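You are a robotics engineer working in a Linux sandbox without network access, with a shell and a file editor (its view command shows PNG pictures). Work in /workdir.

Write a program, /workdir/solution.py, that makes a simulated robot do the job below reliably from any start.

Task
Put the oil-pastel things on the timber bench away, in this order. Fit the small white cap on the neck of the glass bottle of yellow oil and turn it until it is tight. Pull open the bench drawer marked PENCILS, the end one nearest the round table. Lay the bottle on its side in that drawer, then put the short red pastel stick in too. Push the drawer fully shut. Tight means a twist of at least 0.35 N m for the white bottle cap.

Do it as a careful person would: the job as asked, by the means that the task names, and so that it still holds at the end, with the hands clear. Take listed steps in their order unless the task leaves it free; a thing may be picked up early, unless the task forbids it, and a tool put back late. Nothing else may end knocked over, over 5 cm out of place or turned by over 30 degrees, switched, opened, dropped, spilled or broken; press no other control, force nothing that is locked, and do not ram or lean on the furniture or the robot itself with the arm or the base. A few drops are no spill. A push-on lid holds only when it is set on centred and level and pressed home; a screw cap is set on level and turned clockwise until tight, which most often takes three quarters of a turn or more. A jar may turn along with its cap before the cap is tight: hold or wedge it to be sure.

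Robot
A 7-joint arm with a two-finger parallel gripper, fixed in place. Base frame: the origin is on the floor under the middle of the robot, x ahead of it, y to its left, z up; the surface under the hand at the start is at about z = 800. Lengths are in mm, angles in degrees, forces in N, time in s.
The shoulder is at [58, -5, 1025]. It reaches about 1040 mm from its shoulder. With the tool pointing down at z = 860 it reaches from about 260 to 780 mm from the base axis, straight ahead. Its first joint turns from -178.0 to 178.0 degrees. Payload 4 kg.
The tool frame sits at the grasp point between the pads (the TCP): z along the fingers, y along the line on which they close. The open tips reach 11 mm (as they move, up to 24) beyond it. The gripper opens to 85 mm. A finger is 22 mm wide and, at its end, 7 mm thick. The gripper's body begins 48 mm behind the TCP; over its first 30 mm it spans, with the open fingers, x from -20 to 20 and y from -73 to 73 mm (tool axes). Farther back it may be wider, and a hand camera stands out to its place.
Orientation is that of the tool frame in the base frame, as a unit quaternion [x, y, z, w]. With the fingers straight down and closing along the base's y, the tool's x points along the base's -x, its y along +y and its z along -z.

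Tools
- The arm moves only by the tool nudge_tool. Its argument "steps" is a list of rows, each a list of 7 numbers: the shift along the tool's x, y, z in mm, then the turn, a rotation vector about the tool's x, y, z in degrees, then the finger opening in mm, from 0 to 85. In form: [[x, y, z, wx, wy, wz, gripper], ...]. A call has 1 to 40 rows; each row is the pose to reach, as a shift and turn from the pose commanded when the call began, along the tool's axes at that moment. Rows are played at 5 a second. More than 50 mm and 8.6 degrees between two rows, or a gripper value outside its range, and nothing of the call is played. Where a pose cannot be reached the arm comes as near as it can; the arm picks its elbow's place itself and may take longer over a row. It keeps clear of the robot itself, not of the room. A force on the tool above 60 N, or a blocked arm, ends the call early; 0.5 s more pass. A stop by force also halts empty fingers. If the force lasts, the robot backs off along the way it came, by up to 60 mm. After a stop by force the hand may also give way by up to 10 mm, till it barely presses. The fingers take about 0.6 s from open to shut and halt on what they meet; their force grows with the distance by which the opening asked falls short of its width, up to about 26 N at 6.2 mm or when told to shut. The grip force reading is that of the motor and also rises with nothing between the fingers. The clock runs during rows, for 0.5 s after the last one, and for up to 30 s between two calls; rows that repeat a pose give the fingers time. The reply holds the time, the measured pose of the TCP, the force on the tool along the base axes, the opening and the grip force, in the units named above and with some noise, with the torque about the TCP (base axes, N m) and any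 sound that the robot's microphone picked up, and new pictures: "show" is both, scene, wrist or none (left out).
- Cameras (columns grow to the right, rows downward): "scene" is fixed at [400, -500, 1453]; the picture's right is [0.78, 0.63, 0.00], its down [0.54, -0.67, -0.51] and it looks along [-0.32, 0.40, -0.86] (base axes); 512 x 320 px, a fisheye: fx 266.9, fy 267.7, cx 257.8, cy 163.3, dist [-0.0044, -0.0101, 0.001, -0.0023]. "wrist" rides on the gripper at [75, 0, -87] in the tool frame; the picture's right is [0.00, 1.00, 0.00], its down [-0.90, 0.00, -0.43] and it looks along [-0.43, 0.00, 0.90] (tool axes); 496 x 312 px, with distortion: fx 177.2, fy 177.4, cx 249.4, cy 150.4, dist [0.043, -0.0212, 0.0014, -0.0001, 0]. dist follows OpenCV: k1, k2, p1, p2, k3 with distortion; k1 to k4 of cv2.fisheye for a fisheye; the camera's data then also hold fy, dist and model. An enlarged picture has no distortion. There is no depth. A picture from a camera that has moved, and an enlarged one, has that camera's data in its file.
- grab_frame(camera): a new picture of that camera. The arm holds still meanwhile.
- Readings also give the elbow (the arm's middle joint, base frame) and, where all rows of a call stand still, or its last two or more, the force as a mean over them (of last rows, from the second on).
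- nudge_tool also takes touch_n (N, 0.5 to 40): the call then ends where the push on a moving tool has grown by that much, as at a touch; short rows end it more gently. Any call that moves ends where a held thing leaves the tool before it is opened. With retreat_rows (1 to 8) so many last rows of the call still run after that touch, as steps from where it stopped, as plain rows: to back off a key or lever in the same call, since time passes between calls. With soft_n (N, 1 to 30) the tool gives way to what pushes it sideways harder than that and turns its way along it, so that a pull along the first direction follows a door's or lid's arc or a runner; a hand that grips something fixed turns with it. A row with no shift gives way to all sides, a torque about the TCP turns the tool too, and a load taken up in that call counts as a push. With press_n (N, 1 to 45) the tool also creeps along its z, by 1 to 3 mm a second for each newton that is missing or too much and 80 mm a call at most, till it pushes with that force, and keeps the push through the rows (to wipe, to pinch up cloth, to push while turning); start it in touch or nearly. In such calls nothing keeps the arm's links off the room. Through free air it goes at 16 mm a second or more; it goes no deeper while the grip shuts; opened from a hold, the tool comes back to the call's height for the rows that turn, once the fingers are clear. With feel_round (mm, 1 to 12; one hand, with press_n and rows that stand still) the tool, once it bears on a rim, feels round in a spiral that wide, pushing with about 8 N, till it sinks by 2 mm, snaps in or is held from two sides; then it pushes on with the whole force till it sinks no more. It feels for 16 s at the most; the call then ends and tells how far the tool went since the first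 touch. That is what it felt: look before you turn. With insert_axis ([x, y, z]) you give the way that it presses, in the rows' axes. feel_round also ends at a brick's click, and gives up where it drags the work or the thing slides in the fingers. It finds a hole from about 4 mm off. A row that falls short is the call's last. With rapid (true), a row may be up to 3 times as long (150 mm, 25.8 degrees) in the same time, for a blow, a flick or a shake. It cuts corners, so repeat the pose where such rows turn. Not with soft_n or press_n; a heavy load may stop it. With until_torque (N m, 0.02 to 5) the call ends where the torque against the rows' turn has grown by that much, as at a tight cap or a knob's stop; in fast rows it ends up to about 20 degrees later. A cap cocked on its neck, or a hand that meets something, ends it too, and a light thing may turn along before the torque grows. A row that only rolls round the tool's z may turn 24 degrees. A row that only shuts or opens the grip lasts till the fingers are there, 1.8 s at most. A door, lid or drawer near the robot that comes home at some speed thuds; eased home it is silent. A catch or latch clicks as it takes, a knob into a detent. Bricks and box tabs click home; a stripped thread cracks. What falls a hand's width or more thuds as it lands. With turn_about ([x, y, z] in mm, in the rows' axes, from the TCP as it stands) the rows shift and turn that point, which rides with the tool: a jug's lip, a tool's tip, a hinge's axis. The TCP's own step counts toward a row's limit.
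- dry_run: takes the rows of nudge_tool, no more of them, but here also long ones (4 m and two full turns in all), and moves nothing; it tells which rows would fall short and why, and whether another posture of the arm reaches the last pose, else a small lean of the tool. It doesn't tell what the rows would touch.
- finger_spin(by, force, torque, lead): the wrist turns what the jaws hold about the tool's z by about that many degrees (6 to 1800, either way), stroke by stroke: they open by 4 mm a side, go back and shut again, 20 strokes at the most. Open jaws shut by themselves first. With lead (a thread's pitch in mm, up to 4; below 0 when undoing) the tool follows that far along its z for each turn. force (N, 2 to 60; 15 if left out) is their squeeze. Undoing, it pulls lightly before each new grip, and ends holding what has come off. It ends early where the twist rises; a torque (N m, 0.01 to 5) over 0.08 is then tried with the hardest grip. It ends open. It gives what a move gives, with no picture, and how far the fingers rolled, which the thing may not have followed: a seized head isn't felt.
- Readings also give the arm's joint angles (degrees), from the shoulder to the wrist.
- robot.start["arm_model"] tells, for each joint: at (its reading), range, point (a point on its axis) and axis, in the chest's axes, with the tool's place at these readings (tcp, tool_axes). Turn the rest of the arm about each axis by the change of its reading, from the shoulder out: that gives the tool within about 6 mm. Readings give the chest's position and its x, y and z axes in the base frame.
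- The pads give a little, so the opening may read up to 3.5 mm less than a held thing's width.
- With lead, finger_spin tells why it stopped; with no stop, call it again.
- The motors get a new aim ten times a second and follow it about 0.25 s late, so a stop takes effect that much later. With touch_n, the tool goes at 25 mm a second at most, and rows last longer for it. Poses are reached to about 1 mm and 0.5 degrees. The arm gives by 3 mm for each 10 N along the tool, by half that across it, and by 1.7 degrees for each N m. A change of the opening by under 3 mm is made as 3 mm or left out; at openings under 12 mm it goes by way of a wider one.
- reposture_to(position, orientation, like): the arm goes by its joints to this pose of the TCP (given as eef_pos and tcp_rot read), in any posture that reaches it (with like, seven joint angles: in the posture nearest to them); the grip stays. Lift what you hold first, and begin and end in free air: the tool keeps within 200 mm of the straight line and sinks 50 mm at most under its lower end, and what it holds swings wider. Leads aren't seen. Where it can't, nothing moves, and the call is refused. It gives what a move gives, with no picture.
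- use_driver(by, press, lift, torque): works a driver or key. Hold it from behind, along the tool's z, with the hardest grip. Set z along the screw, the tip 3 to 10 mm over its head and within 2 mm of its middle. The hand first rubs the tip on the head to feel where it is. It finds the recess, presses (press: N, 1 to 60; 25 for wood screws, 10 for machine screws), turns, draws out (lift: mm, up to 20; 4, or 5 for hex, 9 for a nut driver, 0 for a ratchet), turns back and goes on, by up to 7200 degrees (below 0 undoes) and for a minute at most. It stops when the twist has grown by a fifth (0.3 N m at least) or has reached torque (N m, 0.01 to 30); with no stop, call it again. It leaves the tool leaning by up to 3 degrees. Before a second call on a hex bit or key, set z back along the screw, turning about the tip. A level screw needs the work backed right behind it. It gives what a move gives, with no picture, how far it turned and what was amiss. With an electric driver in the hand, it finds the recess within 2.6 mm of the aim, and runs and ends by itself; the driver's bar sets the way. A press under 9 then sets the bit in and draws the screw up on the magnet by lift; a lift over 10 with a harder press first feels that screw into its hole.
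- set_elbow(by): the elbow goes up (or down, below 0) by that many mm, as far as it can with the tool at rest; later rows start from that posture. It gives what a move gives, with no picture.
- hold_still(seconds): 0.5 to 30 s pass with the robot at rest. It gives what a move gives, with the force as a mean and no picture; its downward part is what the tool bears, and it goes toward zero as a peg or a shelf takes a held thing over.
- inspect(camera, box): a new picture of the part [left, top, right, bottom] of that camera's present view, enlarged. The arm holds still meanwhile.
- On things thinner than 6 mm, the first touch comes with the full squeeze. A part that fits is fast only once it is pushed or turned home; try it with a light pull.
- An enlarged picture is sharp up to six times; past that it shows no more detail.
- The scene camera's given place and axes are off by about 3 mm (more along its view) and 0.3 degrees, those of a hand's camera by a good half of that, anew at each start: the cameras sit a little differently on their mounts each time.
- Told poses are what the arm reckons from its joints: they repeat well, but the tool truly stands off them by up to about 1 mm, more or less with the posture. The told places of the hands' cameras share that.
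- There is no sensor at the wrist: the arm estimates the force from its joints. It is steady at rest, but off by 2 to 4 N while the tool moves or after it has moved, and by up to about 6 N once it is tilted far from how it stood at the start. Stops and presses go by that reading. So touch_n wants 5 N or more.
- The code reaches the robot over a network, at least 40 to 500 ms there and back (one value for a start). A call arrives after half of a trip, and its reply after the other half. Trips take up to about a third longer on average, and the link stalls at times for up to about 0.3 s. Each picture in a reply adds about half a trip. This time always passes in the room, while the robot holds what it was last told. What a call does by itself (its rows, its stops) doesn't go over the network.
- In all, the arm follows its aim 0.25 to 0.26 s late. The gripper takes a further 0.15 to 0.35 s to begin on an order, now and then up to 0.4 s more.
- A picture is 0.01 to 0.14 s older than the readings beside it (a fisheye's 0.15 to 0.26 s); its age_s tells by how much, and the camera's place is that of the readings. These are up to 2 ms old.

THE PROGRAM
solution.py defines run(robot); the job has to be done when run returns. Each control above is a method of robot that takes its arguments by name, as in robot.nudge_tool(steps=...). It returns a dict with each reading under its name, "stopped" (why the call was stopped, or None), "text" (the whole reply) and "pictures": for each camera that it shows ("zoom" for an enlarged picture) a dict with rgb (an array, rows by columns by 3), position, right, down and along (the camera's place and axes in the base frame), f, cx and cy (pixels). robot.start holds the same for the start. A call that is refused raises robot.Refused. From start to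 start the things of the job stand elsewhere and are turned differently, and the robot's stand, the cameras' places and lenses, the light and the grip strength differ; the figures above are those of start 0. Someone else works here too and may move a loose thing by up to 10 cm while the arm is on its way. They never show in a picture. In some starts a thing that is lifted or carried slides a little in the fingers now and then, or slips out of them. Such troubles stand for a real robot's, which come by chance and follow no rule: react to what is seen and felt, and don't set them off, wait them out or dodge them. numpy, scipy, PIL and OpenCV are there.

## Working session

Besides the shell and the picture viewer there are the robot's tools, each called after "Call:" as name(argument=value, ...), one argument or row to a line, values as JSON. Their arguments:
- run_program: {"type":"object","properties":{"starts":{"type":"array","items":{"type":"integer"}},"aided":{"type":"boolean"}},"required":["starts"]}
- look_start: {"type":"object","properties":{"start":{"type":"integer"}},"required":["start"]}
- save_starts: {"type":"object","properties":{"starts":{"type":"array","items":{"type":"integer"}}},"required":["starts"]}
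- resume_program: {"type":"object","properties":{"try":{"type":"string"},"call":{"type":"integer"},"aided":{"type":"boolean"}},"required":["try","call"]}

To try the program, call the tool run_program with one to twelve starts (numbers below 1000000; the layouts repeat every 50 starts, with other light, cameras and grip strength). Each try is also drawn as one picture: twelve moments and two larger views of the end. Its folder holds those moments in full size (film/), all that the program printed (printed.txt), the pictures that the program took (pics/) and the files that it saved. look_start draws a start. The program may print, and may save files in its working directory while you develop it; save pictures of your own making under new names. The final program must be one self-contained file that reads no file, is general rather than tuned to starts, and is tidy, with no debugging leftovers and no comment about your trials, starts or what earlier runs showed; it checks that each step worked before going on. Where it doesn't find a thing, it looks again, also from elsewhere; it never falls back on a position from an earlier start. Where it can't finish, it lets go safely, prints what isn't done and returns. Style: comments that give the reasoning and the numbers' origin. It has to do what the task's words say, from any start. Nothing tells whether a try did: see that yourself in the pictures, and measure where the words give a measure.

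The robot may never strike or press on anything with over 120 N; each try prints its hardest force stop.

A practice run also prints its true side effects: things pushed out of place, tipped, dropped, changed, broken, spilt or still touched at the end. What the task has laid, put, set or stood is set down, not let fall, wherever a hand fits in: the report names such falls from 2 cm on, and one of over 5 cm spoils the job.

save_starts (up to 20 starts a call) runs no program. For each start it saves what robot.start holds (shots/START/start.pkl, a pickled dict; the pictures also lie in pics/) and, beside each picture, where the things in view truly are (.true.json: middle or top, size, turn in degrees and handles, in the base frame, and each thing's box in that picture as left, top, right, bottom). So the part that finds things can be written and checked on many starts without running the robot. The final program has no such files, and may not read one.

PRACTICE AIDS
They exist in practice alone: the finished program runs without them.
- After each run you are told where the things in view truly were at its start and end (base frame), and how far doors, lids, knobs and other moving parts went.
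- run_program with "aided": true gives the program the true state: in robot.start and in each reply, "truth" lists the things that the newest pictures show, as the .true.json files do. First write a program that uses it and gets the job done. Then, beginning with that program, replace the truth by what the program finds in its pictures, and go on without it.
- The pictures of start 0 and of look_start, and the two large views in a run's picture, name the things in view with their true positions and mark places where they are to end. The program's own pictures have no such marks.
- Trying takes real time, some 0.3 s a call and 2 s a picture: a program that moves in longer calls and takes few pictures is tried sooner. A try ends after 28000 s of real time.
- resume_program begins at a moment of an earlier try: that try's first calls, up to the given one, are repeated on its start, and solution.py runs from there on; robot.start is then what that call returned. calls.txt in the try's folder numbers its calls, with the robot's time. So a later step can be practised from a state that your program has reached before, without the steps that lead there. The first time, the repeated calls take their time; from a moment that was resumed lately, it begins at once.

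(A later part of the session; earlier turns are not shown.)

```bash
cd /workdir; cat dev/build.sh dev/fault.py dev/parts/z_fault.py dev/parts/y_log.py dev/fk.sh; ls shots | head -60
```

```text
#!/bin/bash
cd /workdir/dev/parts
case $1 in
 dev) cat a_head.py b_plan.py c0_thing.py c1_eyes.py d_job.py y_log.py > /workdir/solution.py;;
 final) cat a_head.py b_plan.py c0_thing.py c1_eyes.py d_job.py > /workdir/solution.py;;
esac
python -m py_compile /workdir/solution.py; wc -l /workdir/solution.py
import sys,pickle
spec=eval(sys.argv[1]); F={}
for s,f in spec.items():
    F[tuple(round(x) for x in pickle.load(open(f'/workdir/shots/{s%50}/start.pkl','rb'))['joint angles'])]=f
assert len(F)==len(spec)
open('/workdir/solution.py','a').write(open('/workdir/dev/parts/z_fault.py').read().replace('__FAULTS__',repr(F)))


# ================= DEV: injected faults
FAULTS = __FAULTS__
_Log = Log
class Log(_Log):
    def __init__(s, r):
        _Log.__init__(s, r)
        key = [round(x) for x in r.start['joint angles']]
        s.faults = [list(f) for f in FAULTS.get(tuple(key), [])]; s.fired = {}
        if not s.faults: print('!! no fault for', key)
    def nudge_tool(s, **kw):
        st = []; f = sys._getframe(1)
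        while f and f.f_code.co_name not in ('repeat', 'run', '_run'): st.append(f.f_code.co_name); f = f.f_back
        where = '<'.join(x for x in st if x not in ('play', 'move', '<genexpr>', 'logged'))
        for f in s.faults:
            if f[0] == 'drop' and where.startswith(f[1]) and JOB[0].hand.trail:
                f[2] -= 1
                if f[2] == 0:
                    k = int(len(kw['steps']) * f[3]); w = min(85, JOB[0].hand.width + 14)
                    for row in kw['steps'][k:k + 3]: row[6] = w
                    kw['steps'] += [[*kw['steps'][-1][:6], 0.0]] * 4
                    print('!! FAULT', f, s.n + 1)
        return _Log.__getattr__(s, 'nudge_tool')(**kw)
_look = Job.look_again
def look_again(s, name, supposed):
    for f in s.hand.robot.faults:
        if f[0] == 'move' and f[1] == name:
            f[2] -= 1
            if f[2] == 0:
                t = s.things[name]; supposed = s.things[name] = t._replace(middle=t.middle + 95 * level(f[3]), heading=t.heading + 40 * t.lying)
                print('!! FAULT', f, s.hand.robot.n + 1)
    return _look(s, name, supposed)
Job.look_again = look_again


# ================= DEV: logging
import sys, builtins, pickle, traceback
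_f = open('log.txt', 'w')
def print(*a):
    builtins.print(*a, file=_f, flush=True)
    if str(a[0]).startswith(('Stopped', '!!', 'The hand')): builtins.print(*a)
JOB = [None]; TRUTH = {}; NPIC = [0]
NAMES = {"bottle": "linseed oil bottle", "cap": "white bottle cap", "pastel": "dark red pastel"}
class Log:
    def __init__(s, r): s.r = r; s.start = r.start; s.Refused = r.Refused; s.n = 0; s.d0 = 0
    def __getattr__(s, name):
        def call(**kw):
            st = []; f = sys._getframe(1)
            while f and f.f_code.co_name not in ('repeat', 'run', '_run'): st.append(f.f_code.co_name); f = f.f_back
            try: o = getattr(s.r, name)(**kw)
            except s.Refused as e: print('REFUSED', name, e); raise
            s.n += 1
            where = '<'.join(x for x in st if x not in ('play', 'move', '<genexpr>', 'logged'))
            if 'eef_pos' in o:
                extra = [p for p in o['text'].split('\n') if p.split(':')[0] not in ('time', 'eef_pos', 'tcp_rot', 'force', 'moment', 'grip_width', 'grasp_force', 'joint angles', 'elbow', 'chest position', 'chest axes', "joints allow a turn about the tool's z of", 'truth')]
                print(s.n, f"t{o['time']:.0f}", where, 'p', o['eef_pos'], 'F', o['force'], 'M', o['moment'], 'w', o['grip_width'], o['grasp_force'], 'j', [round(j) for j in o['joint angles']], '|'.join(extra)[:400])
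                if o['stopped'] and 'touch_n' not in kw: print('!! stop', s.n, where, o['stopped'])
            else:
                TRUTH.update({k['name']: k for k in o.get('truth') or []})
                j = JOB[0]; pic = dict(*o['pictures'].values()); pic['rgb'] = cv2.imencode('.jpg', pic['rgb'], [cv2.IMWRITE_JPEG_QUALITY, 97])[1]
                pickle.dump(dict(pic=pic, truth=dict(TRUTH), pose=j.hand.pose, width=j.hand.width, pulled=j.pulled, capped=j.capped, bench=j.bench, things={k: tuple(t) for k, t in j.things.items()}),
                            open(f'v{s.n:03d}_{[x for x in st if x != "logged"][1]}.pkl', 'wb'))
                print(s.n, 'PIC', where)
            return o
        return call
def _wrap(owner, name, show):
    inner = owner[name] if isinstance(owner, dict) else getattr(owner, name)
    def logged(*a, **k):
        r = inner(*a, **k); show(r, *a); return r
    if isinstance(owner, dict): owner[name] = logged
    else: setattr(owner, name, logged)
def _err(t):
    k = TRUTH.get(NAMES[t.name]); return '' if k is None else f"err {(t.middle - k['centre'])[:2]} tilt {k.get('tilt')}"
_wrap(Eyes, 'close_look', lambda r, s, t: print('  LOOK', t.name, r[0].middle, round(float(r[0].heading)), 'lying' * r[0].lying, f'score {r[1]:.2f} change {t.change_to(r[0]):.1f}', _err(r[0])))
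_wrap(Eyes, 'find_again', lambda r, s, t: (r is None or t.change_to(r) > 15) and print('!! again', t.name, t.middle, None if r is None else r.middle))
_wrap(Eyes, 'cap_and_neck', lambda r, s, c, b: print('  CAPNECK', r, 'from', c.middle, b.middle, [TRUTH.get(NAMES[n], {}).get('centre') for n in ('cap', 'bottle')]))
_wrap(Eyes, 'find_handle', lambda r, s, b, e: print('  HANDLE' if r is not None else '!! no handle', None if r is None else (r - e) @ b[:3, :3], JOB[0].pulled))
_wrap(globals(), 'fit_bench', lambda r, v, b: print('  BENCH', r[0][:2, 3], round(heading_of(r[0][:3, 0]), 1), round(r[1], 2)))
_wrap(Job, 'tighten_cap', lambda r, s: print('  TORQUE' if r >= TIGHT else '!! torque', round(r, 2)))
_wrap(Eyes, 'sag', lambda r, s, t: print('  SAG' if abs(r) < 5 else '!! sag', r, t.middle))
_wrap(Job, 'let_go', lambda r, s: print('!! let go', s.hand.robot.n))
_wrap(Job, 'pick', lambda r, s, n, c, w: r is None and print('!! pick failed', n, s.hand.robot.n))
_wrap(Job, 'set_cap_on', lambda r, s, h: r or print('!! cap not on', s.hand.robot.n))
_Job = Job
class Job(_Job):
    def __init__(s, r): JOB[0] = s; _Job.__init__(s, r)
_run = run
def run(robot):
    np.set_printoptions(precision=1, suppress=True)
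    _run(Log(robot))
#!/bin/bash
# fk.sh A B : run fake on A..B in two halves
export OMP_NUM_THREADS=1; M=$(( ($1+$2)/2 ))
(python /workdir/dev/fake.py $(seq $1 $M | awk '$1%50<40') > /tmp/a.txt 2>&1 &  python /workdir/dev/fake.py $(seq $((M+1)) $2 | awk '$1%50<40') > /tmp/b.txt 2>&1; wait)
cat /tmp/a.txt /tmp/b.txt | sed -E 's/ Not done.*//' | cut -c1-240
0
1
10
11
12
13
14
15
16
17
18
19
2
20
21
22
23
24
25
26
27
28
29
3
30
31
32
33
34
35
36
37
38
39
4
5
6
7
8
9
```

```bash
cd /workdir; dev/build.sh dev; python dev/fault.py "{2:[('drop','go<cap_bottle',1,0.7),('move','pastel',1,40)], 3:[('drop','go<cap_bottle',3,0.3),('move','bottle',2,200)], 4:[('drop','go<lay_bottle',1,0.8),('move','cap',1,100)], 5:[('drop','go<lay_bottle',2,0.5)], 6:[('drop','go<put_pastel',1,0.8),('move','bottle',1,300)], 7:[('drop','go<put_pastel',2,0.3),('move','cap',2,10)], 8:[('drop','go<lay_bottle',6,0.7)], 9:[('drop','go<put_pastel',3,0.5),('drop','go<cap_bottle',2,0.5)]}"; python -m py_compile solution.py; tail -40 solution.py | head -12
```

```text
1605 /workdir/solution.py
class Job(_Job):
    def __init__(s, r): JOB[0] = s; _Job.__init__(s, r)
_run = run
def run(robot):
    np.set_printoptions(precision=1, suppress=True)
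    _run(Log(robot))


# ================= DEV: injected faults
FAULTS = {(-74, 8, 22, 79, -3, 94, -84): [('drop', 'go<cap_bottle', 1, 0.7), ('move', 'pastel', 1, 40)], (54, 4, -2, 83, 0, 93, 124): [('drop', 'go<cap_bottle', 3, 0.3), ('move', 'bottle', 2, 200)], (-33, 28, -75, 83, 27, 89, 139): [('drop', 'go<lay_bottle', 1, 0.8), ('move', 'cap', 1, 100)], (3, 27, -36, 65, 15, 93, 146): [('drop', 'go<lay_bottle', 2, 0.5)], (64, 4, 3, 78, 0, 98, 119): [('drop', 'go<put_pastel', 1, 0.8), ('move', 'bottle', 1, 300)], (-11, 29, -51, 69, 22, 91, 145): [('drop', 'go<put_pastel', 2, 0.3), ('move', 'cap', 2, 10)], (69, 16, 9, 78, -2, 86, 120): [('drop', 'go<lay_bottle', 6, 0.7)], (16, 27, -24, 64, 10, 91, 143): [('drop', 'go<put_pastel', 3, 0.5), ('drop', 'go<cap_bottle', 2, 0.5)]}
_Log = Log
class Log(_Log):
```

Call:
run_program(
  starts=[2,3,4,5,6,7,8,9],
  aided=true,
)

```text
start 2: the program ran to its end; ended at 430 s after 239 calls; force stops 0; side effects: none; picture: runs/031_start2/film.png
truly, at the start (base frame, mm): linseed oil bottle middle [526.0, -724.0, 871.0], turned 31.0 degrees; pencils drawer middle [317.0, -647.0, 670.0], slid to 0.0 (shut 0.0, open 340.0); dark red pastel middle [213.0, -792.0, 806.0], turned -115.0 degrees
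truly, at the end (base frame, mm): pencils drawer middle [317.0, -647.0, 670.0], slid to -0.0 (shut 0.0, open 340.0)
truly, parts that move: pencils drawer slides from 0 (shut) to 340 (open) mm: 0 at the start, 0 to 299.1 on the way, -0 at the end; rags drawer slides from 0 (shut) to 340 (open) mm: 0 at the start, 0 to 0 on the way, 0 at the end; easel board turns from 0 (shut) to 65 (open) degrees: -0 at the start, -0 to -0 on the way, -0 at the end
!! FAULT ['drop', 'go<cap_bottle', 0, 0.7] 62
!! let go 66
!! again bottle [ 367.2 -306.   667. ] [ 381.2 -315.   667. ]
!! FAULT ['move', 'pastel', 0, 40] 184
!! again pastel [ 289.6 -729.2  806. ] [ 215.6 -791.2  806. ]
!! pick failed pastel 186

start 3: the program ran to its end; ended at 355 s after 211 calls; force stops 0; side effects: none; picture: runs/031_start3/film.png
truly, at the start (base frame, mm): linseed oil bottle middle [646.0, 342.0, 871.0], turned 49.0 degrees; pencils drawer middle [799.0, 329.0, 670.0], slid to 0.0 (shut 0.0, open 340.0); dark red pastel middle [868.0, 47.0, 806.0], turned -39.0 degrees
truly, at the end (base frame, mm): pencils drawer middle [799.0, 329.0, 670.0], slid to -0.0 (shut 0.0, open 340.0)
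truly, parts that move: pencils drawer slides from 0 (shut) to 340 (open) mm: 0 at the start, 0 to 298.7 on the way, -0 at the end; rags drawer slides from 0 (shut) to 340 (open) mm: 0 at the start, 0 to 0 on the way, 0 at the end
!! FAULT ['move', 'bottle', 0, 200] 20
!! again bottle [555.2 309.1 870.8] [645.  341.9 870.5]
!! pick failed bottle 24
!! FAULT ['drop', 'go<cap_bottle', 0, 0.3] 57
!! let go 61

start 4: the program ran to its end; ended at 396 s after 199 calls; force stops 0; side effects: none; picture: runs/031_start4/film.png
truly, at the start (base frame, mm): linseed oil bottle middle [554.0, -647.0, 871.0], turned -47.0 degrees; pencils drawer middle [617.0, -447.0, 670.0], slid to 0.0 (shut 0.0, open 340.0); dark red pastel middle [695.0, -315.0, 806.0], turned 164.0 degrees
truly, at the end (base frame, mm): pencils drawer middle [617.0, -447.0, 670.0], slid to -0.0 (shut 0.0, open 340.0)
truly, parts that move: pencils drawer slides from 0 (shut) to 340 (open) mm: 0 at the start, 0 to 297.9 on the way, -0 at the end; rags drawer slides from 0 (shut) to 340 (open) mm: 0 at the start, 0 to 0 on the way, 0 at the end; easel board turns from 0 (shut) to 65 (open) degrees: -0 at the start, -0 to -0 on the way, -0 at the end
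!! FAULT ['move', 'cap', 0, 100] 34
!! again cap [ 783.  -285.1  811. ] [ 799.8 -379.3  811.8]
!! pick failed cap 36
!! FAULT ['drop', 'go<lay_bottle', 0, 0.8] 128
!! sag 36.0 [ 483.8 -449.7  907.9]
!! let go 137

start 5: the program ran to its end; ended at 305 s after 163 calls; force stops 1, the hardest at 77 N; side effects: oil bottle is still touched; oil bottle/cap is still touched; picture: runs/031_start5/film.png
truly, at the start (base frame, mm): linseed oil bottle middle [789.0, 367.0, 871.0], turned -77.0 degrees; pencils drawer middle [747.0, 317.0, 670.0], slid to 0.0 (shut 0.0, open 340.0); dark red pastel middle [652.0, 419.0, 806.0], turned 62.0 degrees
truly, at the end (base frame, mm): linseed oil bottle middle [684.0, 188.0, 842.0], turned 166.0 degrees; pencils drawer middle [455.0, 317.0, 670.0], slid to 291.8 (shut 0.0, open 340.0); pencils drawer tray top [458.0, 317.0, 638.0], turned -90.0 degrees; dark red pastel middle [652.0, 419.0, 806.0], turned 62.0 degrees; white bottle cap middle [623.0, 201.0, 855.0], turned -103.0 degrees; rags drawer middle [747.0, -28.0, 670.0], slid to 0.0 (shut 0.0, open 340.0); raw linen canvas middle [925.0, 0.0, 809.0], turned -88.0 degrees
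truly, parts that move: pencils drawer slides from 0 (shut) to 340 (open) mm: 0 at the start, 0 to 299.3 on the way, 291.8 at the end; rags drawer slides from 0 (shut) to 340 (open) mm: 0 at the start, 0 to 0 on the way, 0 at the end
!! FAULT ['drop', 'go<lay_bottle', 0, 0.5] 151
!! stop 155 nudge_tool<go<lay_bottle stopped in row 9: the force on the tool passed its limit at 77 N (the readings are from after the stop); the commanded pose is now the measured one
Stopped: the arm was stopped on its way. Not done: laying the bottle in the drawer, putting the pastel in, shutting the drawer.
The hand couldn't be taken clear.

start 6: the program ran to its end; ended at 372 s after 220 calls; force stops 0; side effects: none; picture: runs/031_start6/film.png
truly, at the start (base frame, mm): linseed oil bottle middle [760.0, 264.0, 871.0], turned 33.0 degrees; pencils drawer middle [753.0, 121.0, 670.0], slid to 0.0 (shut 0.0, open 340.0); dark red pastel middle [762.0, 90.0, 806.0], turned -106.0 degrees
truly, at the end (base frame, mm): pencils drawer middle [753.0, 121.0, 670.0], slid to -0.0 (shut 0.0, open 340.0)
truly, parts that move: pencils drawer slides from 0 (shut) to 340 (open) mm: 0 at the start, 0 to 296.2 on the way, -0 at the end; rags drawer slides from 0 (shut) to 340 (open) mm: 0 at the start, 0 to 0 on the way, 0 at the end
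!! FAULT ['move', 'bottle', 0, 300] 17
!! again bottle [806.6 180.6 871. ] [758.8 263.1 870.5]
!! pick failed bottle 19
!! FAULT ['drop', 'go<put_pastel', 0, 0.8] 179
!! let go 183

start 7: the program ran to its end; ended at 364 s after 202 calls; force stops 0; side effects: none; picture: runs/031_start7/film.png
truly, at the start (base frame, mm): linseed oil bottle middle [584.0, 517.0, 871.0], turned -109.0 degrees; pencils drawer middle [747.0, 317.0, 670.0], slid to 0.0 (shut 0.0, open 340.0); dark red pastel middle [686.0, 70.0, 806.0], turned -69.0 degrees
truly, at the end (base frame, mm): pencils drawer middle [747.0, 317.0, 670.0], slid to -0.0 (shut 0.0, open 340.0)
truly, parts that move: pencils drawer slides from 0 (shut) to 340 (open) mm: 0 at the start, 0 to 297.7 on the way, -0 at the end; rags drawer slides from 0 (shut) to 340 (open) mm: 0 at the start, 0 to 0 on the way, 0 at the end
!! FAULT ['move', 'cap', 0, 10] 41
!! again cap [772.9 516.5 812. ] [680.7 500.8 813. ]
!! pick failed cap 45
!! FAULT ['drop', 'go<put_pastel', 0, 0.3] 161
!! let go 165

start 8: the program ran to its end; ended at 338 s after 183 calls; force stops 0; side effects: none; picture: runs/031_start8/film.png
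truly, at the start (base frame, mm): linseed oil bottle middle [205.0, 895.0, 871.0], turned -85.0 degrees; pencils drawer middle [233.0, 697.0, 670.0], slid to 0.0 (shut 0.0, open 340.0); dark red pastel middle [94.0, 725.0, 806.0], turned 30.0 degrees; white bottle cap middle [50.0, 630.0, 811.0], turned 0.0 degrees
truly, at the end (base frame, mm): pencils drawer middle [233.0, 697.0, 670.0], slid to -0.0 (shut 0.0, open 340.0)
truly, parts that move: pencils drawer slides from 0 (shut) to 340 (open) mm: 0 at the start, 0 to 278.1 on the way, -0 at the end; rags drawer slides from 0 (shut) to 340 (open) mm: 0 at the start, 0 to 0 on the way, 0 at the end
!! FAULT ['drop', 'go<lay_bottle', 0, 0.7] 144

start 9: the program ran to its end; ended at 424 s after 237 calls; force stops 0; side effects: none; picture: runs/031_start9/film.png
truly, at the start (base frame, mm): linseed oil bottle middle [808.0, -247.0, 871.0], turned -95.0 degrees; pencils drawer middle [753.0, -304.0, 670.0], slid to 0.0 (shut 0.0, open 340.0); dark red pastel middle [694.0, -443.0, 806.0], turned 121.0 degrees
truly, at the end (base frame, mm): pencils drawer middle [753.0, -304.0, 670.0], slid to -0.0 (shut 0.0, open 340.0)
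truly, parts that move: pencils drawer slides from 0 (shut) to 340 (open) mm: 0 at the start, 0 to 297 on the way, -0 at the end; rags drawer slides from 0 (shut) to 340 (open) mm: 0 at the start, 0 to 0 on the way, 0 at the end
!! FAULT ['drop', 'go<cap_bottle', 0, 0.5] 66
!! let go 70
!! FAULT ['drop', 'go<put_pastel', 0, 0.5] 216
!! let go 220
```

```bash
cd /workdir; sed -n '/^14[4-9] /,$p' runs/031_start5/log.txt | cut -c1-420; echo; sed -n '/^14[0-9] /,/^160 /p' runs/031_start8/log.txt | cut -c1-330
```

```text
144 t270 nudge_tool<go<pick<lay_bottle p [609.2, 202.7, 883.0] F [-0.7, -3.5, -1.9] M [-0.23, -0.22, 0.44] w 85.2 0.0 j [20, 55, -35, 119, 122, 86, -154] 
145 PIC zoom<close_look<find_again<look_again<look_again<pick<lay_bottle
  LOOK bottle [661.  192.2 872.8] -40  score 0.61 change 0.4 err [2.  2.2] tilt 0
146 t273 nudge_tool<feel<pick<lay_bottle p [657.5, 193.0, 861.4] F [-2.4, -3.0, -2.4] M [-0.21, -0.37, 0.61] w 85.2 0.2 j [17, 59, -32, 113, 128, 81, -152] 
147 t274 nudge_tool<go<settle<pick<lay_bottle p [658.9, 193.0, 862.0] F [-1.1, -1.1, -2.0] M [-0.09, -0.3, 0.13] w 85.2 0.0 j [16, 59, -32, 113, 128, 81, -152] 
148 t276 nudge_tool<grip<pick<lay_bottle p [659.0, 192.7, 863.0] F [-1.6, -2.9, -2.9] M [-0.1, -0.54, 0.11] w 56.8 28.6 j [16, 58, -33, 113, 128, 80, -152] mean force: [-1.3, -2.26, -2.81]
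149 t277 nudge_tool<go<lay_bottle p [658.9, 192.8, 895.3] F [-0.3, -2.4, -6.4] M [-0.11, -0.21, 0.38] w 56.8 28.6 j [15, 54, -34, 114, 126, 78, -149] 
150 PIC view<sag<lay_bottle
  SAG -0.0 [660.9 192.3 905. ]
!! FAULT ['drop', 'go<lay_bottle', 0, 0.5] 151
151 t280 nudge_tool<go<lay_bottle p [591.7, 236.7, 898.5] F [-1.8, -2.7, 2.0] M [-0.12, -0.36, 0.11] w 56.4 28.9 j [7, 44, -50, 100, 80, 60, -108] mean force: [-0.8, -3.22, 1.44]
152 t282 nudge_tool<go<lay_bottle p [525.1, 280.5, 898.3] F [-2.0, -4.8, 8.0] M [-0.15, -0.06, -0.08] w 56.4 29.1 j [3, 52, -61, 81, 51, 74, -85] 
153 t283 nudge_tool<go<lay_bottle p [461.5, 329.2, 891.5] F [2.2, -1.0, -3.3] M [0.14, 0.39, -0.12] w 56.4 29.0 j [3, 59, -66, 74, 37, 80, -86] 
154 t285 nudge_tool<go<lay_bottle p [396.3, 374.7, 896.1] F [1.5, -1.0, 0.1] M [-0.25, 0.0, -0.01] w 56.4 28.8 j [5, 59, -67, 79, 32, 73, -98] 
155 t287 nudge_tool<go<lay_bottle p [400.1, 377.7, 738.3] F [0.0, -4.4, 5.7] M [-0.28, 0.48, 0.0] w 56.4 29.0 j [8, 71, -58, 83, 41, 58, -98] stops so far: 1, the hardest at 77 N|stopped in row 9: the force on the tool passed its limit at 77 N (the readings are from after the stop); the commanded pose is now the measured one
!! stop 155 nudge_tool<go<lay_bottle stopped in row 9: the force on the tool passed its limit at 77 N (the readings are from after the stop); the commanded pose is now the measured one
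156 t288 nudge_tool<go<lay_bottle p [400.3, 377.5, 738.3] F [-0.3, -2.5, 0.3] M [-0.03, 0.23, -0.01] w 56.4 29.0 j [8, 71, -58, 84, 40, 58, -98] stops so far: 1, the hardest at 77 N|stopped in row 3: the force on the tool changed by as much as was asked; the commanded pose now lies on the row's line, as far along as the tool got
Stopped: the arm was stopped on its way. Not done: laying the bottle in the drawer, putting the pastel in, shutting the drawer.
157 t290 nudge_tool<grip<let_go p [400.6, 377.9, 738.3] F [0.6, -1.3, -1.8] M [-0.05, 0.29, 0.02] w 56.4 29.1 j [8, 71, -58, 84, 41, 58, -98] mean force: [0.28, -1.57, -1.2]|stops so far: 1, the hardest at 77 N
158 t292 nudge_tool<go<let_go p [396.4, 373.9, 895.5] F [1.1, -1.9, -3.5] M [0.06, 0.3, 0.0] w 56.4 28.7 j [5, 58, -67, 80, 31, 72, -97] stops so far: 1, the hardest at 77 N
159 t294 nudge_tool<go<let_go p [461.5, 328.0, 896.6] F [-0.4, -2.0, -2.2] M [0.16, 0.15, -0.19] w 56.4 29.0 j [3, 58, -66, 74, 37, 80, -86] stops so far: 1, the hardest at 77 N
160 t296 nudge_tool<go<let_go p [525.5, 282.9, 896.6] F [-1.1, 1.4, -1.9] M [-0.28, 0.37, -0.01] w 56.4 28.6 j [3, 52, -62, 81, 50, 73, -85] stops so far: 1, the hardest at 77 N
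161 t298 nudge_tool<go<let_go p [591.4, 236.4, 895.2] F [0.2, -3.1, -6.6] M [0.11, 0.11, 0.14] w 56.4 29.1 j [8, 44, -48, 99, 79, 59, -107] stops so far: 1, the hardest at 77 N
162 t300 nudge_tool<go<let_go p [659.2, 192.4, 897.1] F [-1.1, -2.8, -5.2] M [-0.19, -0.02, 0.38] w 56.4 28.0 j [18, 52, -30, 114, 125, 76, -151] stops so far: 1, the hardest at 77 N
163 t304 nudge_tool<feel<set_down<let_go p [659.2, 192.9, 852.6] F [-0.6, -1.5, -1.7] M [-0.26, -0.28, 0.36] w 56.4 29.0 j [19, 59, -28, 113, 129, 79, -156] stops so far: 1, the hardest at 77 N
The hand couldn't be taken clear.

140 t257 nudge_tool<go<lay_bottle p [223.7, 547.5, 895.5] F [-1.0, 0.5, -4.8] M [-0.19, -0.23, -0.17] w 56.8 30.9 j [28, 41, -46, 110, 11, 7, 34] 
141 t258 nudge_tool<go<lay_bottle p [214.2, 485.0, 896.8] F [0.3, -0.6, -3.1] M [0.08, 0.13, -0.01] w 56.8 30.8 j [50, 33, -28, 98, 14, 43, 19] 
142 t260 nudge_tool<go<lay_bottle p [203.1, 420.5, 895.8] F [0.6, 0.4, -3.9] M [0.0, 0.23, 0.11] w 56.8 31.0 j [59, 35, -22, 91, 17, 65, 9] 
143 t261 nudge_tool<go<lay_bottle p [194.4, 358.5, 896.3] F [-0.7, 1.4, -3.4] M [-0.07, 0.16, 0.02] w 56.8 31.2 j [59, 32, -21, 98, 15, 68, 4] 
!! FAULT ['drop', 'go<lay_bottle', 0, 0.7] 144
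144 t265 nudge_tool<go<lay_bottle p [193.8, 358.1, 689.3] F [0.4, 1.2, 1.6] M [0.04, 0.2, 0.1] w 56.3 30.6 j [64, 54, -14, 103, 24, 41, -4] mean force: [0.42, 1.29, 1.66]
145 t266 nudge_tool<feel<set_down<lay_bottle p [193.8, 358.1, 689.3] F [0.5, 1.7, 1.6] M [-0.06, 0.19, 0.08] w 56.3 30.8 j [64, 54, -14, 103, 24, 41, -4] stopped in row 3: the force on the tool changed by as much as was asked; the commanded pose now lies on the row's line, as far along as the tool got
146 t268 nudge_tool<feel<set_down<lay_bottle p [193.7, 357.9, 689.3] F [0.2, 0.5, 2.6] M [0.11, 0.23, 0.12] w 56.3 30.7 j [64, 54, -14, 103, 24, 41, -4] stopped in row 4: the force on the tool changed by as much as was asked; the commanded pose now lies on the row's line, as far along as the tool got
147 t269 nudge_tool<grip<set_down<lay_bottle p [193.7, 357.8, 689.3] F [0.3, 1.4, 1.7] M [0.06, 0.19, 0.11] w 84.8 0.0 j [64, 54, -14, 103, 24, 41, -4] mean force: [0.32, 1.36, 1.67]
148 t272 nudge_tool<go<lay_bottle p [193.0, 358.5, 896.2] F [0.7, -0.3, -0.2] M [0.21, 0.16, -0.03] w 84.8 0.0 j [59, 32, -21, 98, 15, 68, 4] 
149 t273 nudge_tool<go<lay_bottle p [193.8, 357.0, 1020.5] F [0.1, -0.3, 0.6] M [0.06, 0.19, -0.09] w 84.8 0.1 j [49, 13, -25, 98, 6, 70, 14] 
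150 PIC zoom<close_look<find_again<lay_bottle
  LOOK bottle [196.9 368.1 667. ] 90 lying score 0.72 change 3.2 err [1.9 0.1] tilt 90
151 t280 reposture<travel<travel<pick<put_pastel p [105.4, 700.0, 1019.8] F [1.2, 0.1, 0.9] M [0.03, 0.1, 0.03] w 84.8 0.1 j [74, 53, -30, 34, 16, 84, 30] 
152 t281 nudge_tool<grip<pick<put_pastel p [105.5, 700.4, 1020.0] F [0.4, -0.1, 0.6] M [0.06, -0.03, 0.02] w 36.1 0.1 j [74, 53, -30, 34, 16, 84, 30] mean force: [0.66, -0.06, 0.94]
153 PIC zoom<close_look<find_again<look_again<look_again<pick<put_pastel
  LOOK pastel [ 95.6 723.3 806. ] 300 lying score 0.77 change 1.0 err [ 1.6 -1.7] tilt 0
154 t283 nudge_tool<go<pick<put_pastel p [106.5, 705.8, 895.9] F [0.7, 0.5, 0.8] M [-0.21, 0.07, 0.02] w 36.1 0.1 j [72, 57, -28, 50, 17, 65, 29] 
155 PIC zoom<close_look<find_again<look_again<look_again<pick<put_pastel
  LOOK pastel [ 95.6 723.3 806. ] 300 lying score 0.76 change 0.0 err [ 1.6 -1.7] tilt 0
156 t284 nudge_tool<go<pick<put_pastel p [106.4, 705.8, 896.2] F [0.8, 0.5, 0.6] M [-0.19, 0.08, 0.01] w 36.1 0.0 j [72, 57, -28, 50, 17, 65, 29] 
157 t286 nudge_tool<go<pick<put_pastel p [102.1, 711.7, 865.9] F [-0.1, 0.2, -0.3] M [-0.08, -0.08, 0.08] w 36.1 0.1 j [72, 58, -28, 52, 17, 60, 28] 
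158 PIC zoom<close_look<find_again<look_again<look_again<pick<put_pastel
  LOOK pastel [ 95.6 723.3 806. ] 300 lying score 0.74 change 0.0 err [ 1.6 -1.7] tilt 0
159 t288 nudge_tool<feel<pick<put_pastel p [97.0, 720.7, 828.5] F [0.2, 1.3, 1.6] M [-0.3, -0.02, 0.14] w 36.1 0.1 j [73, 62, -27, 50, 18, 59, 29] 
160 t289 nudge_tool<go<settle<pick<put_pastel p [97.0, 720.7, 828.5] F [0.2, 1.2, 0.5] M [-0.18, 0.01, 0.06] w 36.1 0.0 j [74, 62, -27, 51, 18, 58, 28] 
```

View /workdir/runs/031_start5/film.png

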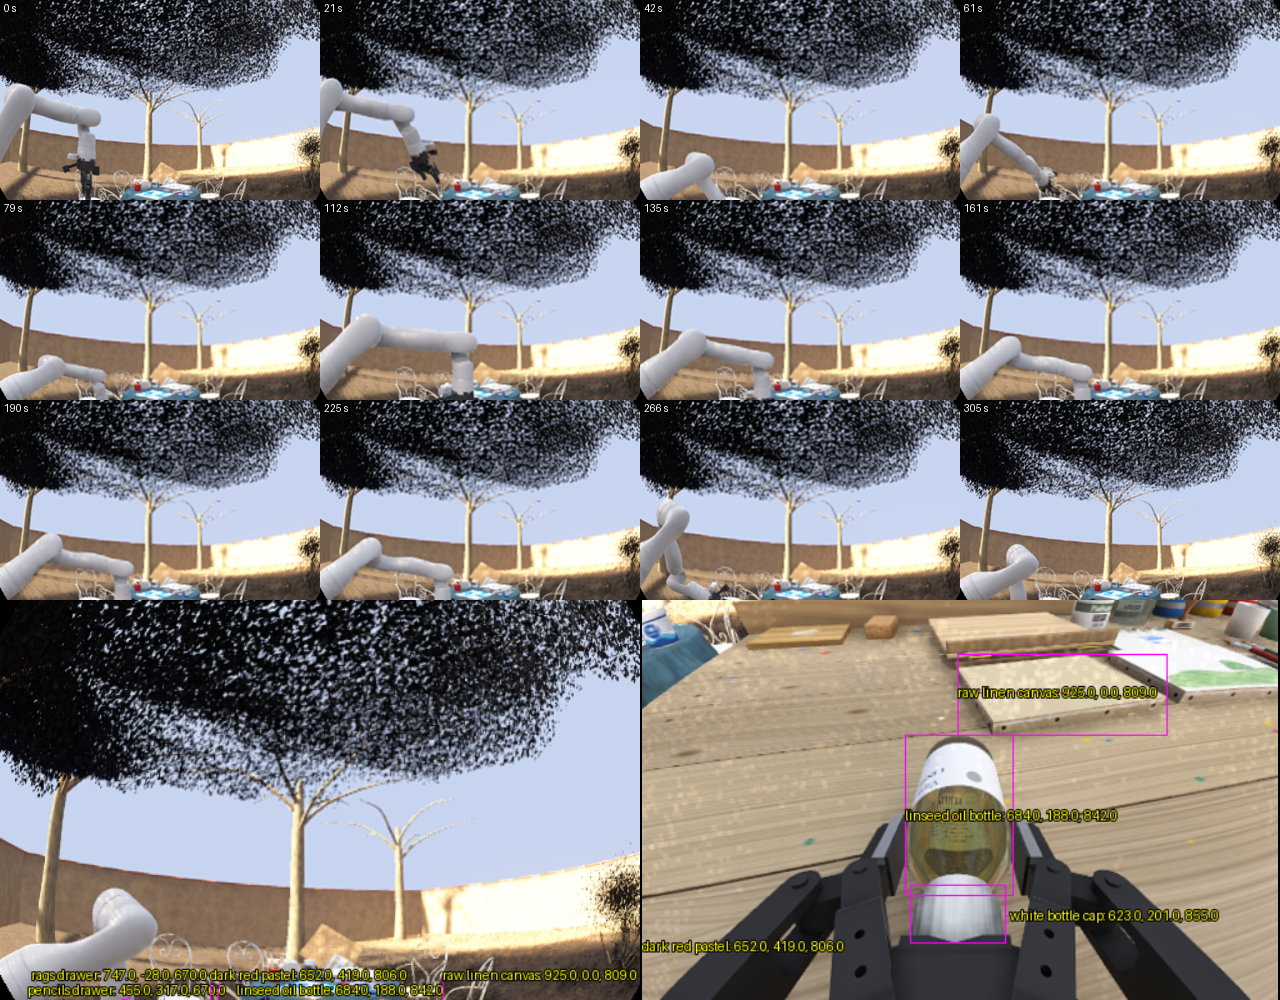

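```bash
cd /workdir; cat dev/slides.py; for p in 02 030; do python dev/slides.py $p; done 2>&1 | cut -c1-260 | tail -40
```

```text
import re,glob,sys
for f in sorted(glob.glob('runs/0*/log.txt')):
    if f.split('/')[1] < sys.argv[1]: continue
    out=[]; held=None
    for l in open(f):
        m=re.match(r'(\d+) t\d+ (\S+) p \[(.*?)\] F \[(.*?)\] M \[(.*?)\] w (\S+) (\S+)',l)
        if not m: continue
        n,where,p,F,M,w,g=m.groups(); w=float(w); g=float(g); z=float(p.split(',')[2])
        if where.startswith('grip<pick') and g>10: held=(w,g,z); continue
        if where.startswith('grip'): held=None
        if held and (g<0.6*held[1] or abs(w-held[0])>2): out.append(f'{n}:{where[:22]} w{w} g{g}')
        if held and where.startswith('feel<set_down'): out.append(f'[{where.split("<")[2][:7]} w{held[0]:.0f} z{z:.0f}' + (f' d{z-held[2]:.0f}]' if 'bring' in where else ']'))
    print(f.split('/')[1], ' '.join(out))
030_start139 [bring_n w57 z836 d0] [lay_bot w56 z676] [lay_bot w56 z673] [put_pas w12 z667]
030_start155 [bring_n w56 z838 d-0] [bring_n w34 z832 d-0] [lay_bot w57 z671] [put_pas w12 z667]
030_start157 [bring_n w56 z841 d0] [bring_n w34 z834 d0] [lay_bot w58 z675] [lay_bot w58 z675] [put_pas w12 z665]
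030_start158 [bring_n w57 z839 d1] [lay_bot w56 z671] [put_pas w12 z670]
030_start159 [bring_n w56 z837 d0] [bring_n w34 z828 d0] [lay_bot w57 z666] [bring_n w12 z830 d2] [put_pas w12 z664]
030_start160 [bring_n w56 z839 d0] [lay_bot w57 z669] [put_pas w12 z666]
030_start161 [bring_n w56 z840 d0] [bring_n w34 z829 d0] [lay_bot w56 z674] [put_pas w12 z665]
030_start162 [bring_n w56 z839 d0] [lay_bot w56 z676] [lay_bot w56 z676] [put_pas w12 z665]
030_start163 [bring_n w56 z842 d-0] [lay_bot w57 z671] [bring_n w12 z830 d0] [put_pas w12 z667]
030_start164 [bring_n w57 z841 d0] [lay_bot w56 z671] [put_pas w12 z667]
030_start165 [lay_bot w56 z671] [bring_n w64 z828 d0] [put_pas w12 z665]
030_start166 [bring_n w64 z829 d0] [bring_n w56 z856 d13] [bring_n w56 z856 d13] [lay_bot w57 z674] [put_pas w12 z664]
031_start2 
031_start3 
031_start4 
031_start5 
031_start6 
031_start7 
031_start8 
031_start9 
030_start139 [bring_n w57 z836 d0] [lay_bot w56 z676] [lay_bot w56 z673] [put_pas w12 z667]
030_start155 [bring_n w56 z838 d-0] [bring_n w34 z832 d-0] [lay_bot w57 z671] [put_pas w12 z667]
030_start157 [bring_n w56 z841 d0] [bring_n w34 z834 d0] [lay_bot w58 z675] [lay_bot w58 z675] [put_pas w12 z665]
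030_start158 [bring_n w57 z839 d1] [lay_bot w56 z671] [put_pas w12 z670]
030_start159 [bring_n w56 z837 d0] [bring_n w34 z828 d0] [lay_bot w57 z666] [bring_n w12 z830 d2] [put_pas w12 z664]
030_start160 [bring_n w56 z839 d0] [lay_bot w57 z669] [put_pas w12 z666]
030_start161 [bring_n w56 z840 d0] [bring_n w34 z829 d0] [lay_bot w56 z674] [put_pas w12 z665]
030_start162 [bring_n w56 z839 d0] [lay_bot w56 z676] [lay_bot w56 z676] [put_pas w12 z665]
030_start163 [bring_n w56 z842 d-0] [lay_bot w57 z671] [bring_n w12 z830 d0] [put_pas w12 z667]
030_start164 [bring_n w57 z841 d0] [lay_bot w56 z671] [put_pas w12 z667]
030_start165 [lay_bot w56 z671] [bring_n w64 z828 d0] [put_pas w12 z665]
030_start166 [bring_n w64 z829 d0] [bring_n w56 z856 d13] [bring_n w56 z856 d13] [lay_bot w57 z674] [put_pas w12 z664]
031_start2 
031_start3 
031_start4 
031_start5 
031_start6 
031_start7 
031_start8 
031_start9 
```

```bash
cd /workdir; for s in 2 3 4 6 7 9; do echo == $s; grep -A9 'FAULT.*drop' runs/031_start$s/log.txt | cut -c1-130; done; grep -h 'LOOK bottle.*lying' runs/031*/log.txt; grep -h 'slide_drawer<shut' runs/031*/log.txt | grep -i -c thud;  grep -h -i thud runs/031*/log.txt | cut -c1-60; grep -h TORQ runs/031*/log.txt | tr '\n' ' '
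```

```text
== 2
!! FAULT ['drop', 'go<cap_bottle', 0, 0.7] 62
62 t109 nudge_tool<go<cap_bottle p [441.8, -562.6, 864.8] F [1.0, 0.0, -0.2] M [-0.09, 0.31, -0.02] w 0.0 31.3 j [-55, 61, 3, 38, 
63 t110 nudge_tool<grip<let_go p [441.9, -562.6, 864.9] F [1.1, -0.1, -0.2] M [-0.06, 0.33, -0.03] w 0.0 31.3 j [-55, 61, 3, 38, -
64 t112 nudge_tool<grip<let_go p [441.9, -562.6, 864.9] F [1.0, -0.1, -0.2] M [-0.09, 0.34, -0.03] w 26.0 0.1 j [-55, 61, 3, 38, -
65 t113 nudge_tool<go<let_go p [441.7, -562.4, 904.9] F [0.1, 0.6, 0.0] M [-0.12, 0.03, -0.11] w 26.0 0.0 j [-55, 60, 3, 34, -3, 8
66 t116 nudge_tool<go<let_go p [416.0, -524.7, 1020.7] F [0.9, 0.0, 0.9] M [-0.01, 0.06, -0.13] w 26.0 0.1 j [-55, 50, 3, 34, -2, 
!! let go 66
67 t120 reposture<travel<travel<look_from_above<need<cap_bottle p [254.5, -521.6, 1166.6] F [1.1, 0.8, 0.2] M [0.08, 0.2, -0.24] w
68 PIC view<need<cap_bottle
69 PIC zoom<close_look<find<need<cap_bottle
== 3
!! FAULT ['drop', 'go<cap_bottle', 0, 0.3] 57
57 t90 nudge_tool<go<cap_bottle p [640.7, 283.9, 995.0] F [0.9, 0.4, -0.6] M [0.01, 0.03, 0.02] w 0.0 29.7 j [23, 53, -12, 33, 10,
58 t91 nudge_tool<grip<let_go p [640.7, 283.8, 995.0] F [0.7, 0.4, -0.4] M [0.02, 0.0, 0.02] w 0.0 29.4 j [23, 53, -12, 33, 10, 94
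59 t92 nudge_tool<grip<let_go p [640.8, 283.8, 995.0] F [0.8, 0.6, -0.2] M [-0.01, 0.01, 0.01] w 26.0 0.0 j [23, 53, -12, 33, 10, 
60 t94 nudge_tool<go<let_go p [640.3, 283.3, 1034.5] F [-0.2, 0.1, 0.1] M [-0.07, -0.2, -0.21] w 26.0 0.1 j [24, 54, -12, 23, 10, 
61 t95 nudge_tool<go<let_go p [621.7, 274.2, 1036.0] F [-0.4, 0.6, -0.5] M [-0.07, -0.14, -0.21] w 26.0 0.1 j [22, 49, -13, 34, 10
!! let go 61
62 t103 reposture<travel<travel<look_from_above<need<cap_bottle p [660.4, 288.2, 1166.8] F [-0.2, 0.4, -0.5] M [-0.07, -0.28, -0.0
63 PIC view<need<cap_bottle
64 PIC zoom<close_look<find<need<cap_bottle
== 4
!! FAULT ['drop', 'go<lay_bottle', 0, 0.8] 128
128 t251 nudge_tool<go<lay_bottle p [483.2, -447.1, 896.4] F [0.3, -1.1, 3.0] M [0.6, 0.02, 0.16] w 57.8 38.7 j [-48, 53, -34, 116
129 PIC view<sag<lay_bottle
!! sag 36.0 [ 483.8 -449.7  907.9]
130 t252 nudge_tool<grip<let_go p [483.2, -447.1, 896.4] F [0.3, -1.0, 3.1] M [0.6, 0.02, 0.15] w 57.8 38.9 j [-48, 53, -34, 116, 
131 t253 nudge_tool<go<let_go p [482.5, -446.9, 896.5] F [1.5, 0.3, 5.2] M [0.72, 0.15, 0.04] w 57.8 38.8 j [-48, 53, -34, 116, 12
132 t255 nudge_tool<feel<set_down<let_go p [482.8, -447.4, 896.4] F [0.4, 0.7, 4.3] M [0.56, 0.18, 0.06] w 57.8 38.5 j [-48, 53, -
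133 t257 nudge_tool<feel<set_down<let_go p [482.8, -447.4, 896.4] F [-0.5, -0.9, 3.7] M [0.41, 0.1, 0.2] w 57.8 38.2 j [-48, 54, -
134 t258 nudge_tool<grip<set_down<let_go p [482.3, -446.7, 895.9] F [1.1, -0.4, 1.9] M [0.43, 0.08, 0.06] w 84.5 0.1 j [-48, 53, -
135 t260 nudge_tool<grip<let_go p [482.2, -446.7, 896.0] F [1.1, -0.4, 1.8] M [0.42, 0.07, 0.06] w 84.5 0.1 j [-48, 53, -34, 116, 
== 6
!! FAULT ['drop', 'go<put_pastel', 0, 0.8] 179
179 t298 nudge_tool<go<put_pastel p [757.6, 89.7, 859.9] F [1.9, -1.0, 0.4] M [-0.03, 0.16, -0.09] w 0.0 27.1 j [8, 54, -6, 58, 14
180 t300 nudge_tool<grip<let_go p [757.6, 89.7, 859.9] F [1.9, -1.0, 0.4] M [-0.04, 0.16, -0.09] w 0.0 27.6 j [8, 54, -6, 58, 14, 
181 t301 nudge_tool<grip<let_go p [757.6, 89.7, 859.9] F [1.9, -1.0, 0.5] M [-0.04, 0.17, -0.09] w 25.8 0.1 j [8, 54, -6, 58, 14, 
182 t302 nudge_tool<go<let_go p [748.0, 92.7, 899.2] F [2.2, 1.6, -0.6] M [-0.38, 0.13, -0.26] w 25.8 0.0 j [8, 50, -6, 58, 14, 59
183 t305 nudge_tool<go<let_go p [747.1, 92.4, 1019.3] F [1.4, -0.2, -2.4] M [0.0, -0.08, -0.18] w 25.8 0.1 j [8, 47, -6, 42, 12, 7
!! let go 183
184 t307 reposture<travel<travel<look_from_above<need<put_pastel p [600.3, 62.4, 1166.5] F [2.7, 0.5, -2.0] M [-0.19, 0.31, -0.01]
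185 PIC view<need<put_pastel
186 PIC zoom<close_look<find<need<put_pastel
== 7
!! FAULT ['drop', 'go<put_pastel', 0, 0.3] 161
161 t286 nudge_tool<go<put_pastel p [373.3, 274.1, 869.7] F [-0.2, -1.9, 0.3] M [0.2, -0.12, -0.12] w 0.0 35.8 j [47, 27, 9, 107, 
162 t287 nudge_tool<grip<let_go p [373.3, 274.1, 869.7] F [-0.2, -2.0, 0.4] M [0.19, -0.12, -0.12] w 0.0 36.0 j [47, 27, 9, 107, -
163 t289 nudge_tool<grip<let_go p [373.3, 274.1, 869.7] F [0.0, -2.0, 0.4] M [0.23, -0.08, -0.13] w 26.0 0.0 j [47, 27, 9, 107, -5
164 t290 nudge_tool<go<let_go p [373.4, 274.4, 910.2] F [-0.1, 0.1, -1.0] M [-0.14, -0.18, -0.14] w 26.0 0.2 j [48, 23, 9, 104, -4
165 t292 nudge_tool<go<let_go p [372.9, 274.1, 1019.5] F [-0.5, 0.5, -1.9] M [-0.23, -0.04, -0.09] w 26.0 0.0 j [48, 16, 9, 92, -3
!! let go 165
166 t296 reposture<travel<travel<look_from_above<need<put_pastel p [624.9, 244.1, 1166.8] F [-0.3, -0.6, -0.3] M [-0.07, 0.0, -0.1
167 PIC view<need<put_pastel
168 t301 reposture<travel<travel<look_from_above<need<put_pastel p [261.1, 185.1, 1166.5] F [1.0, 0.7, 1.8] M [-0.18, 0.36, -0.1] 
== 9
!! FAULT ['drop', 'go<cap_bottle', 0, 0.5] 66
66 t110 nudge_tool<go<cap_bottle p [688.2, -138.8, 995.5] F [0.7, 0.6, 1.1] M [-0.06, 0.16, 0.03] w 0.0 19.7 j [-12, 51, 2, 36, -2
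67 t111 nudge_tool<grip<let_go p [688.2, -138.9, 995.4] F [0.8, 0.5, 1.1] M [-0.06, 0.17, 0.04] w 0.0 19.3 j [-12, 51, 2, 36, -2, 
68 t113 nudge_tool<grip<let_go p [688.2, -138.9, 995.4] F [0.7, 0.5, 1.1] M [-0.05, 0.16, 0.03] w 26.0 0.1 j [-12, 51, 2, 36, -2, 
69 t114 nudge_tool<go<let_go p [688.1, -139.0, 1035.0] F [0.0, -1.0, 0.7] M [0.1, -0.04, 0.02] w 26.0 0.0 j [-12, 52, 2, 26, -2, 1
70 t115 nudge_tool<go<let_go p [671.8, -135.5, 1035.9] F [0.4, -0.7, 0.5] M [0.14, 0.07, -0.02] w 26.0 0.0 j [-12, 48, 2, 35, -1, 
!! let go 70
71 t119 reposture<travel<travel<look_from_above<need<cap_bottle p [619.4, -260.0, 1166.5] F [0.8, 0.7, 0.0] M [0.04, 0.06, -0.07] 
72 PIC view<need<cap_bottle
73 PIC zoom<close_look<find<need<cap_bottle
--
!! FAULT ['drop', 'go<put_pastel', 0, 0.5] 216
216 t371 nudge_tool<go<put_pastel p [444.1, -79.3, 679.0] F [-0.1, 0.7, 1.3] M [-0.05, 0.01, 0.0] w 0.0 18.9 j [-15, 50, -4, 117, 
217 t373 nudge_tool<grip<let_go p [444.1, -79.3, 679.0] F [-0.1, 0.8, 1.3] M [-0.06, 0.01, 0.0] w 0.0 18.8 j [-15, 50, -4, 117, 16
218 t374 nudge_tool<grip<let_go p [444.1, -79.3, 679.0] F [0.0, 0.7, 1.2] M [-0.04, 0.01, 0.0] w 26.0 0.0 j [-15, 50, -4, 117, 16,
219 t375 nudge_tool<go<let_go p [444.2, -79.1, 720.0] F [-1.4, 0.4, 1.1] M [-0.1, -0.2, 0.01] w 26.0 0.1 j [-16, 44, -6, 117, 14, 
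220 t380 nudge_tool<go<let_go p [444.5, -79.9, 1019.3] F [0.2, -0.7, -0.3] M [0.04, 0.02, -0.03] w 26.0 0.0 j [-24, 14, -16, 96, 4
!! let go 220
221 t385 reposture<travel<travel<look_from_above<need<put_pastel p [617.4, -257.4, 1167.3] F [1.1, -0.3, -0.6] M [0.17, 0.23, 0.05
222 PIC view<need<put_pastel
223 t390 reposture<travel<travel<look_from_above<need<put_pastel p [317.8, -33.3, 1166.7] F [0.7, -0.1, -0.4] M [0.19, 0.21, 0.05]
  LOOK bottle [ 381.2 -315.   667. ] 241 lying score 0.76 change 17.6 err [ 0.2 -1. ] tilt 90
  LOOK bottle [593.3  51.4 667. ] 76 lying score 0.76 change 2.0 err [0.3 1.4] tilt 90
  LOOK bottle [ 481.4 -473.5  829. ] 85 lying score 0.43 change 8.0 err [ -2.6 -24.5] tilt 0
  LOOK bottle [ 771.2 -169.5  667. ] 623 lying score 0.27 change 82.5 err [287.2 279.5] tilt 0
  LOOK bottle [ 574.9 -102.5  667. ] -57 lying score 0.70 change 13.0 err [-1.1 -1.5] tilt 90
  LOOK bottle [551.2 395.8 667. ] -45 lying score 0.75 change 2.8 err [ 0.2 -2.2] tilt 90
  LOOK bottle [411.4 371.1 667. ] 326 lying score 0.65 change 11.8 err [4.4 6.1] tilt 90
  LOOK bottle [196.9 368.1 667. ] 90 lying score 0.72 change 3.2 err [1.9 0.1] tilt 90
  LOOK bottle [544.1 -29.4 667. ] 284 lying score 0.79 change 6.8 err [ 0.1 -2.4] tilt 90
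3
57 t90 nudge_tool<go<cap_bottle p [640.7, 283.9, 995.0] F [0
195 t390 nudge_tool<feel<slide_drawer<shut_drawer p [613.2, 
216 t365 nudge_tool<feel<slide_drawer<shut_drawer p [586.2, 
198 t358 nudge_tool<feel<slide_drawer<shut_drawer p [520.9, 
66 t110 nudge_tool<go<cap_bottle p [688.2, -138.8, 995.5] F 
216 t371 nudge_tool<go<put_pastel p [444.1, -79.3, 679.0] F 
  TORQUE 0.39   TORQUE 0.42   TORQUE 0.52   TORQUE 0.55   TORQUE 0.42   TORQUE 0.46   TORQUE 0.41   TORQUE 0.48   TORQUE 0.54   TORQUE 0.42   TORQUE 0.5   TORQUE 0.35   TORQUE 0.5 
```

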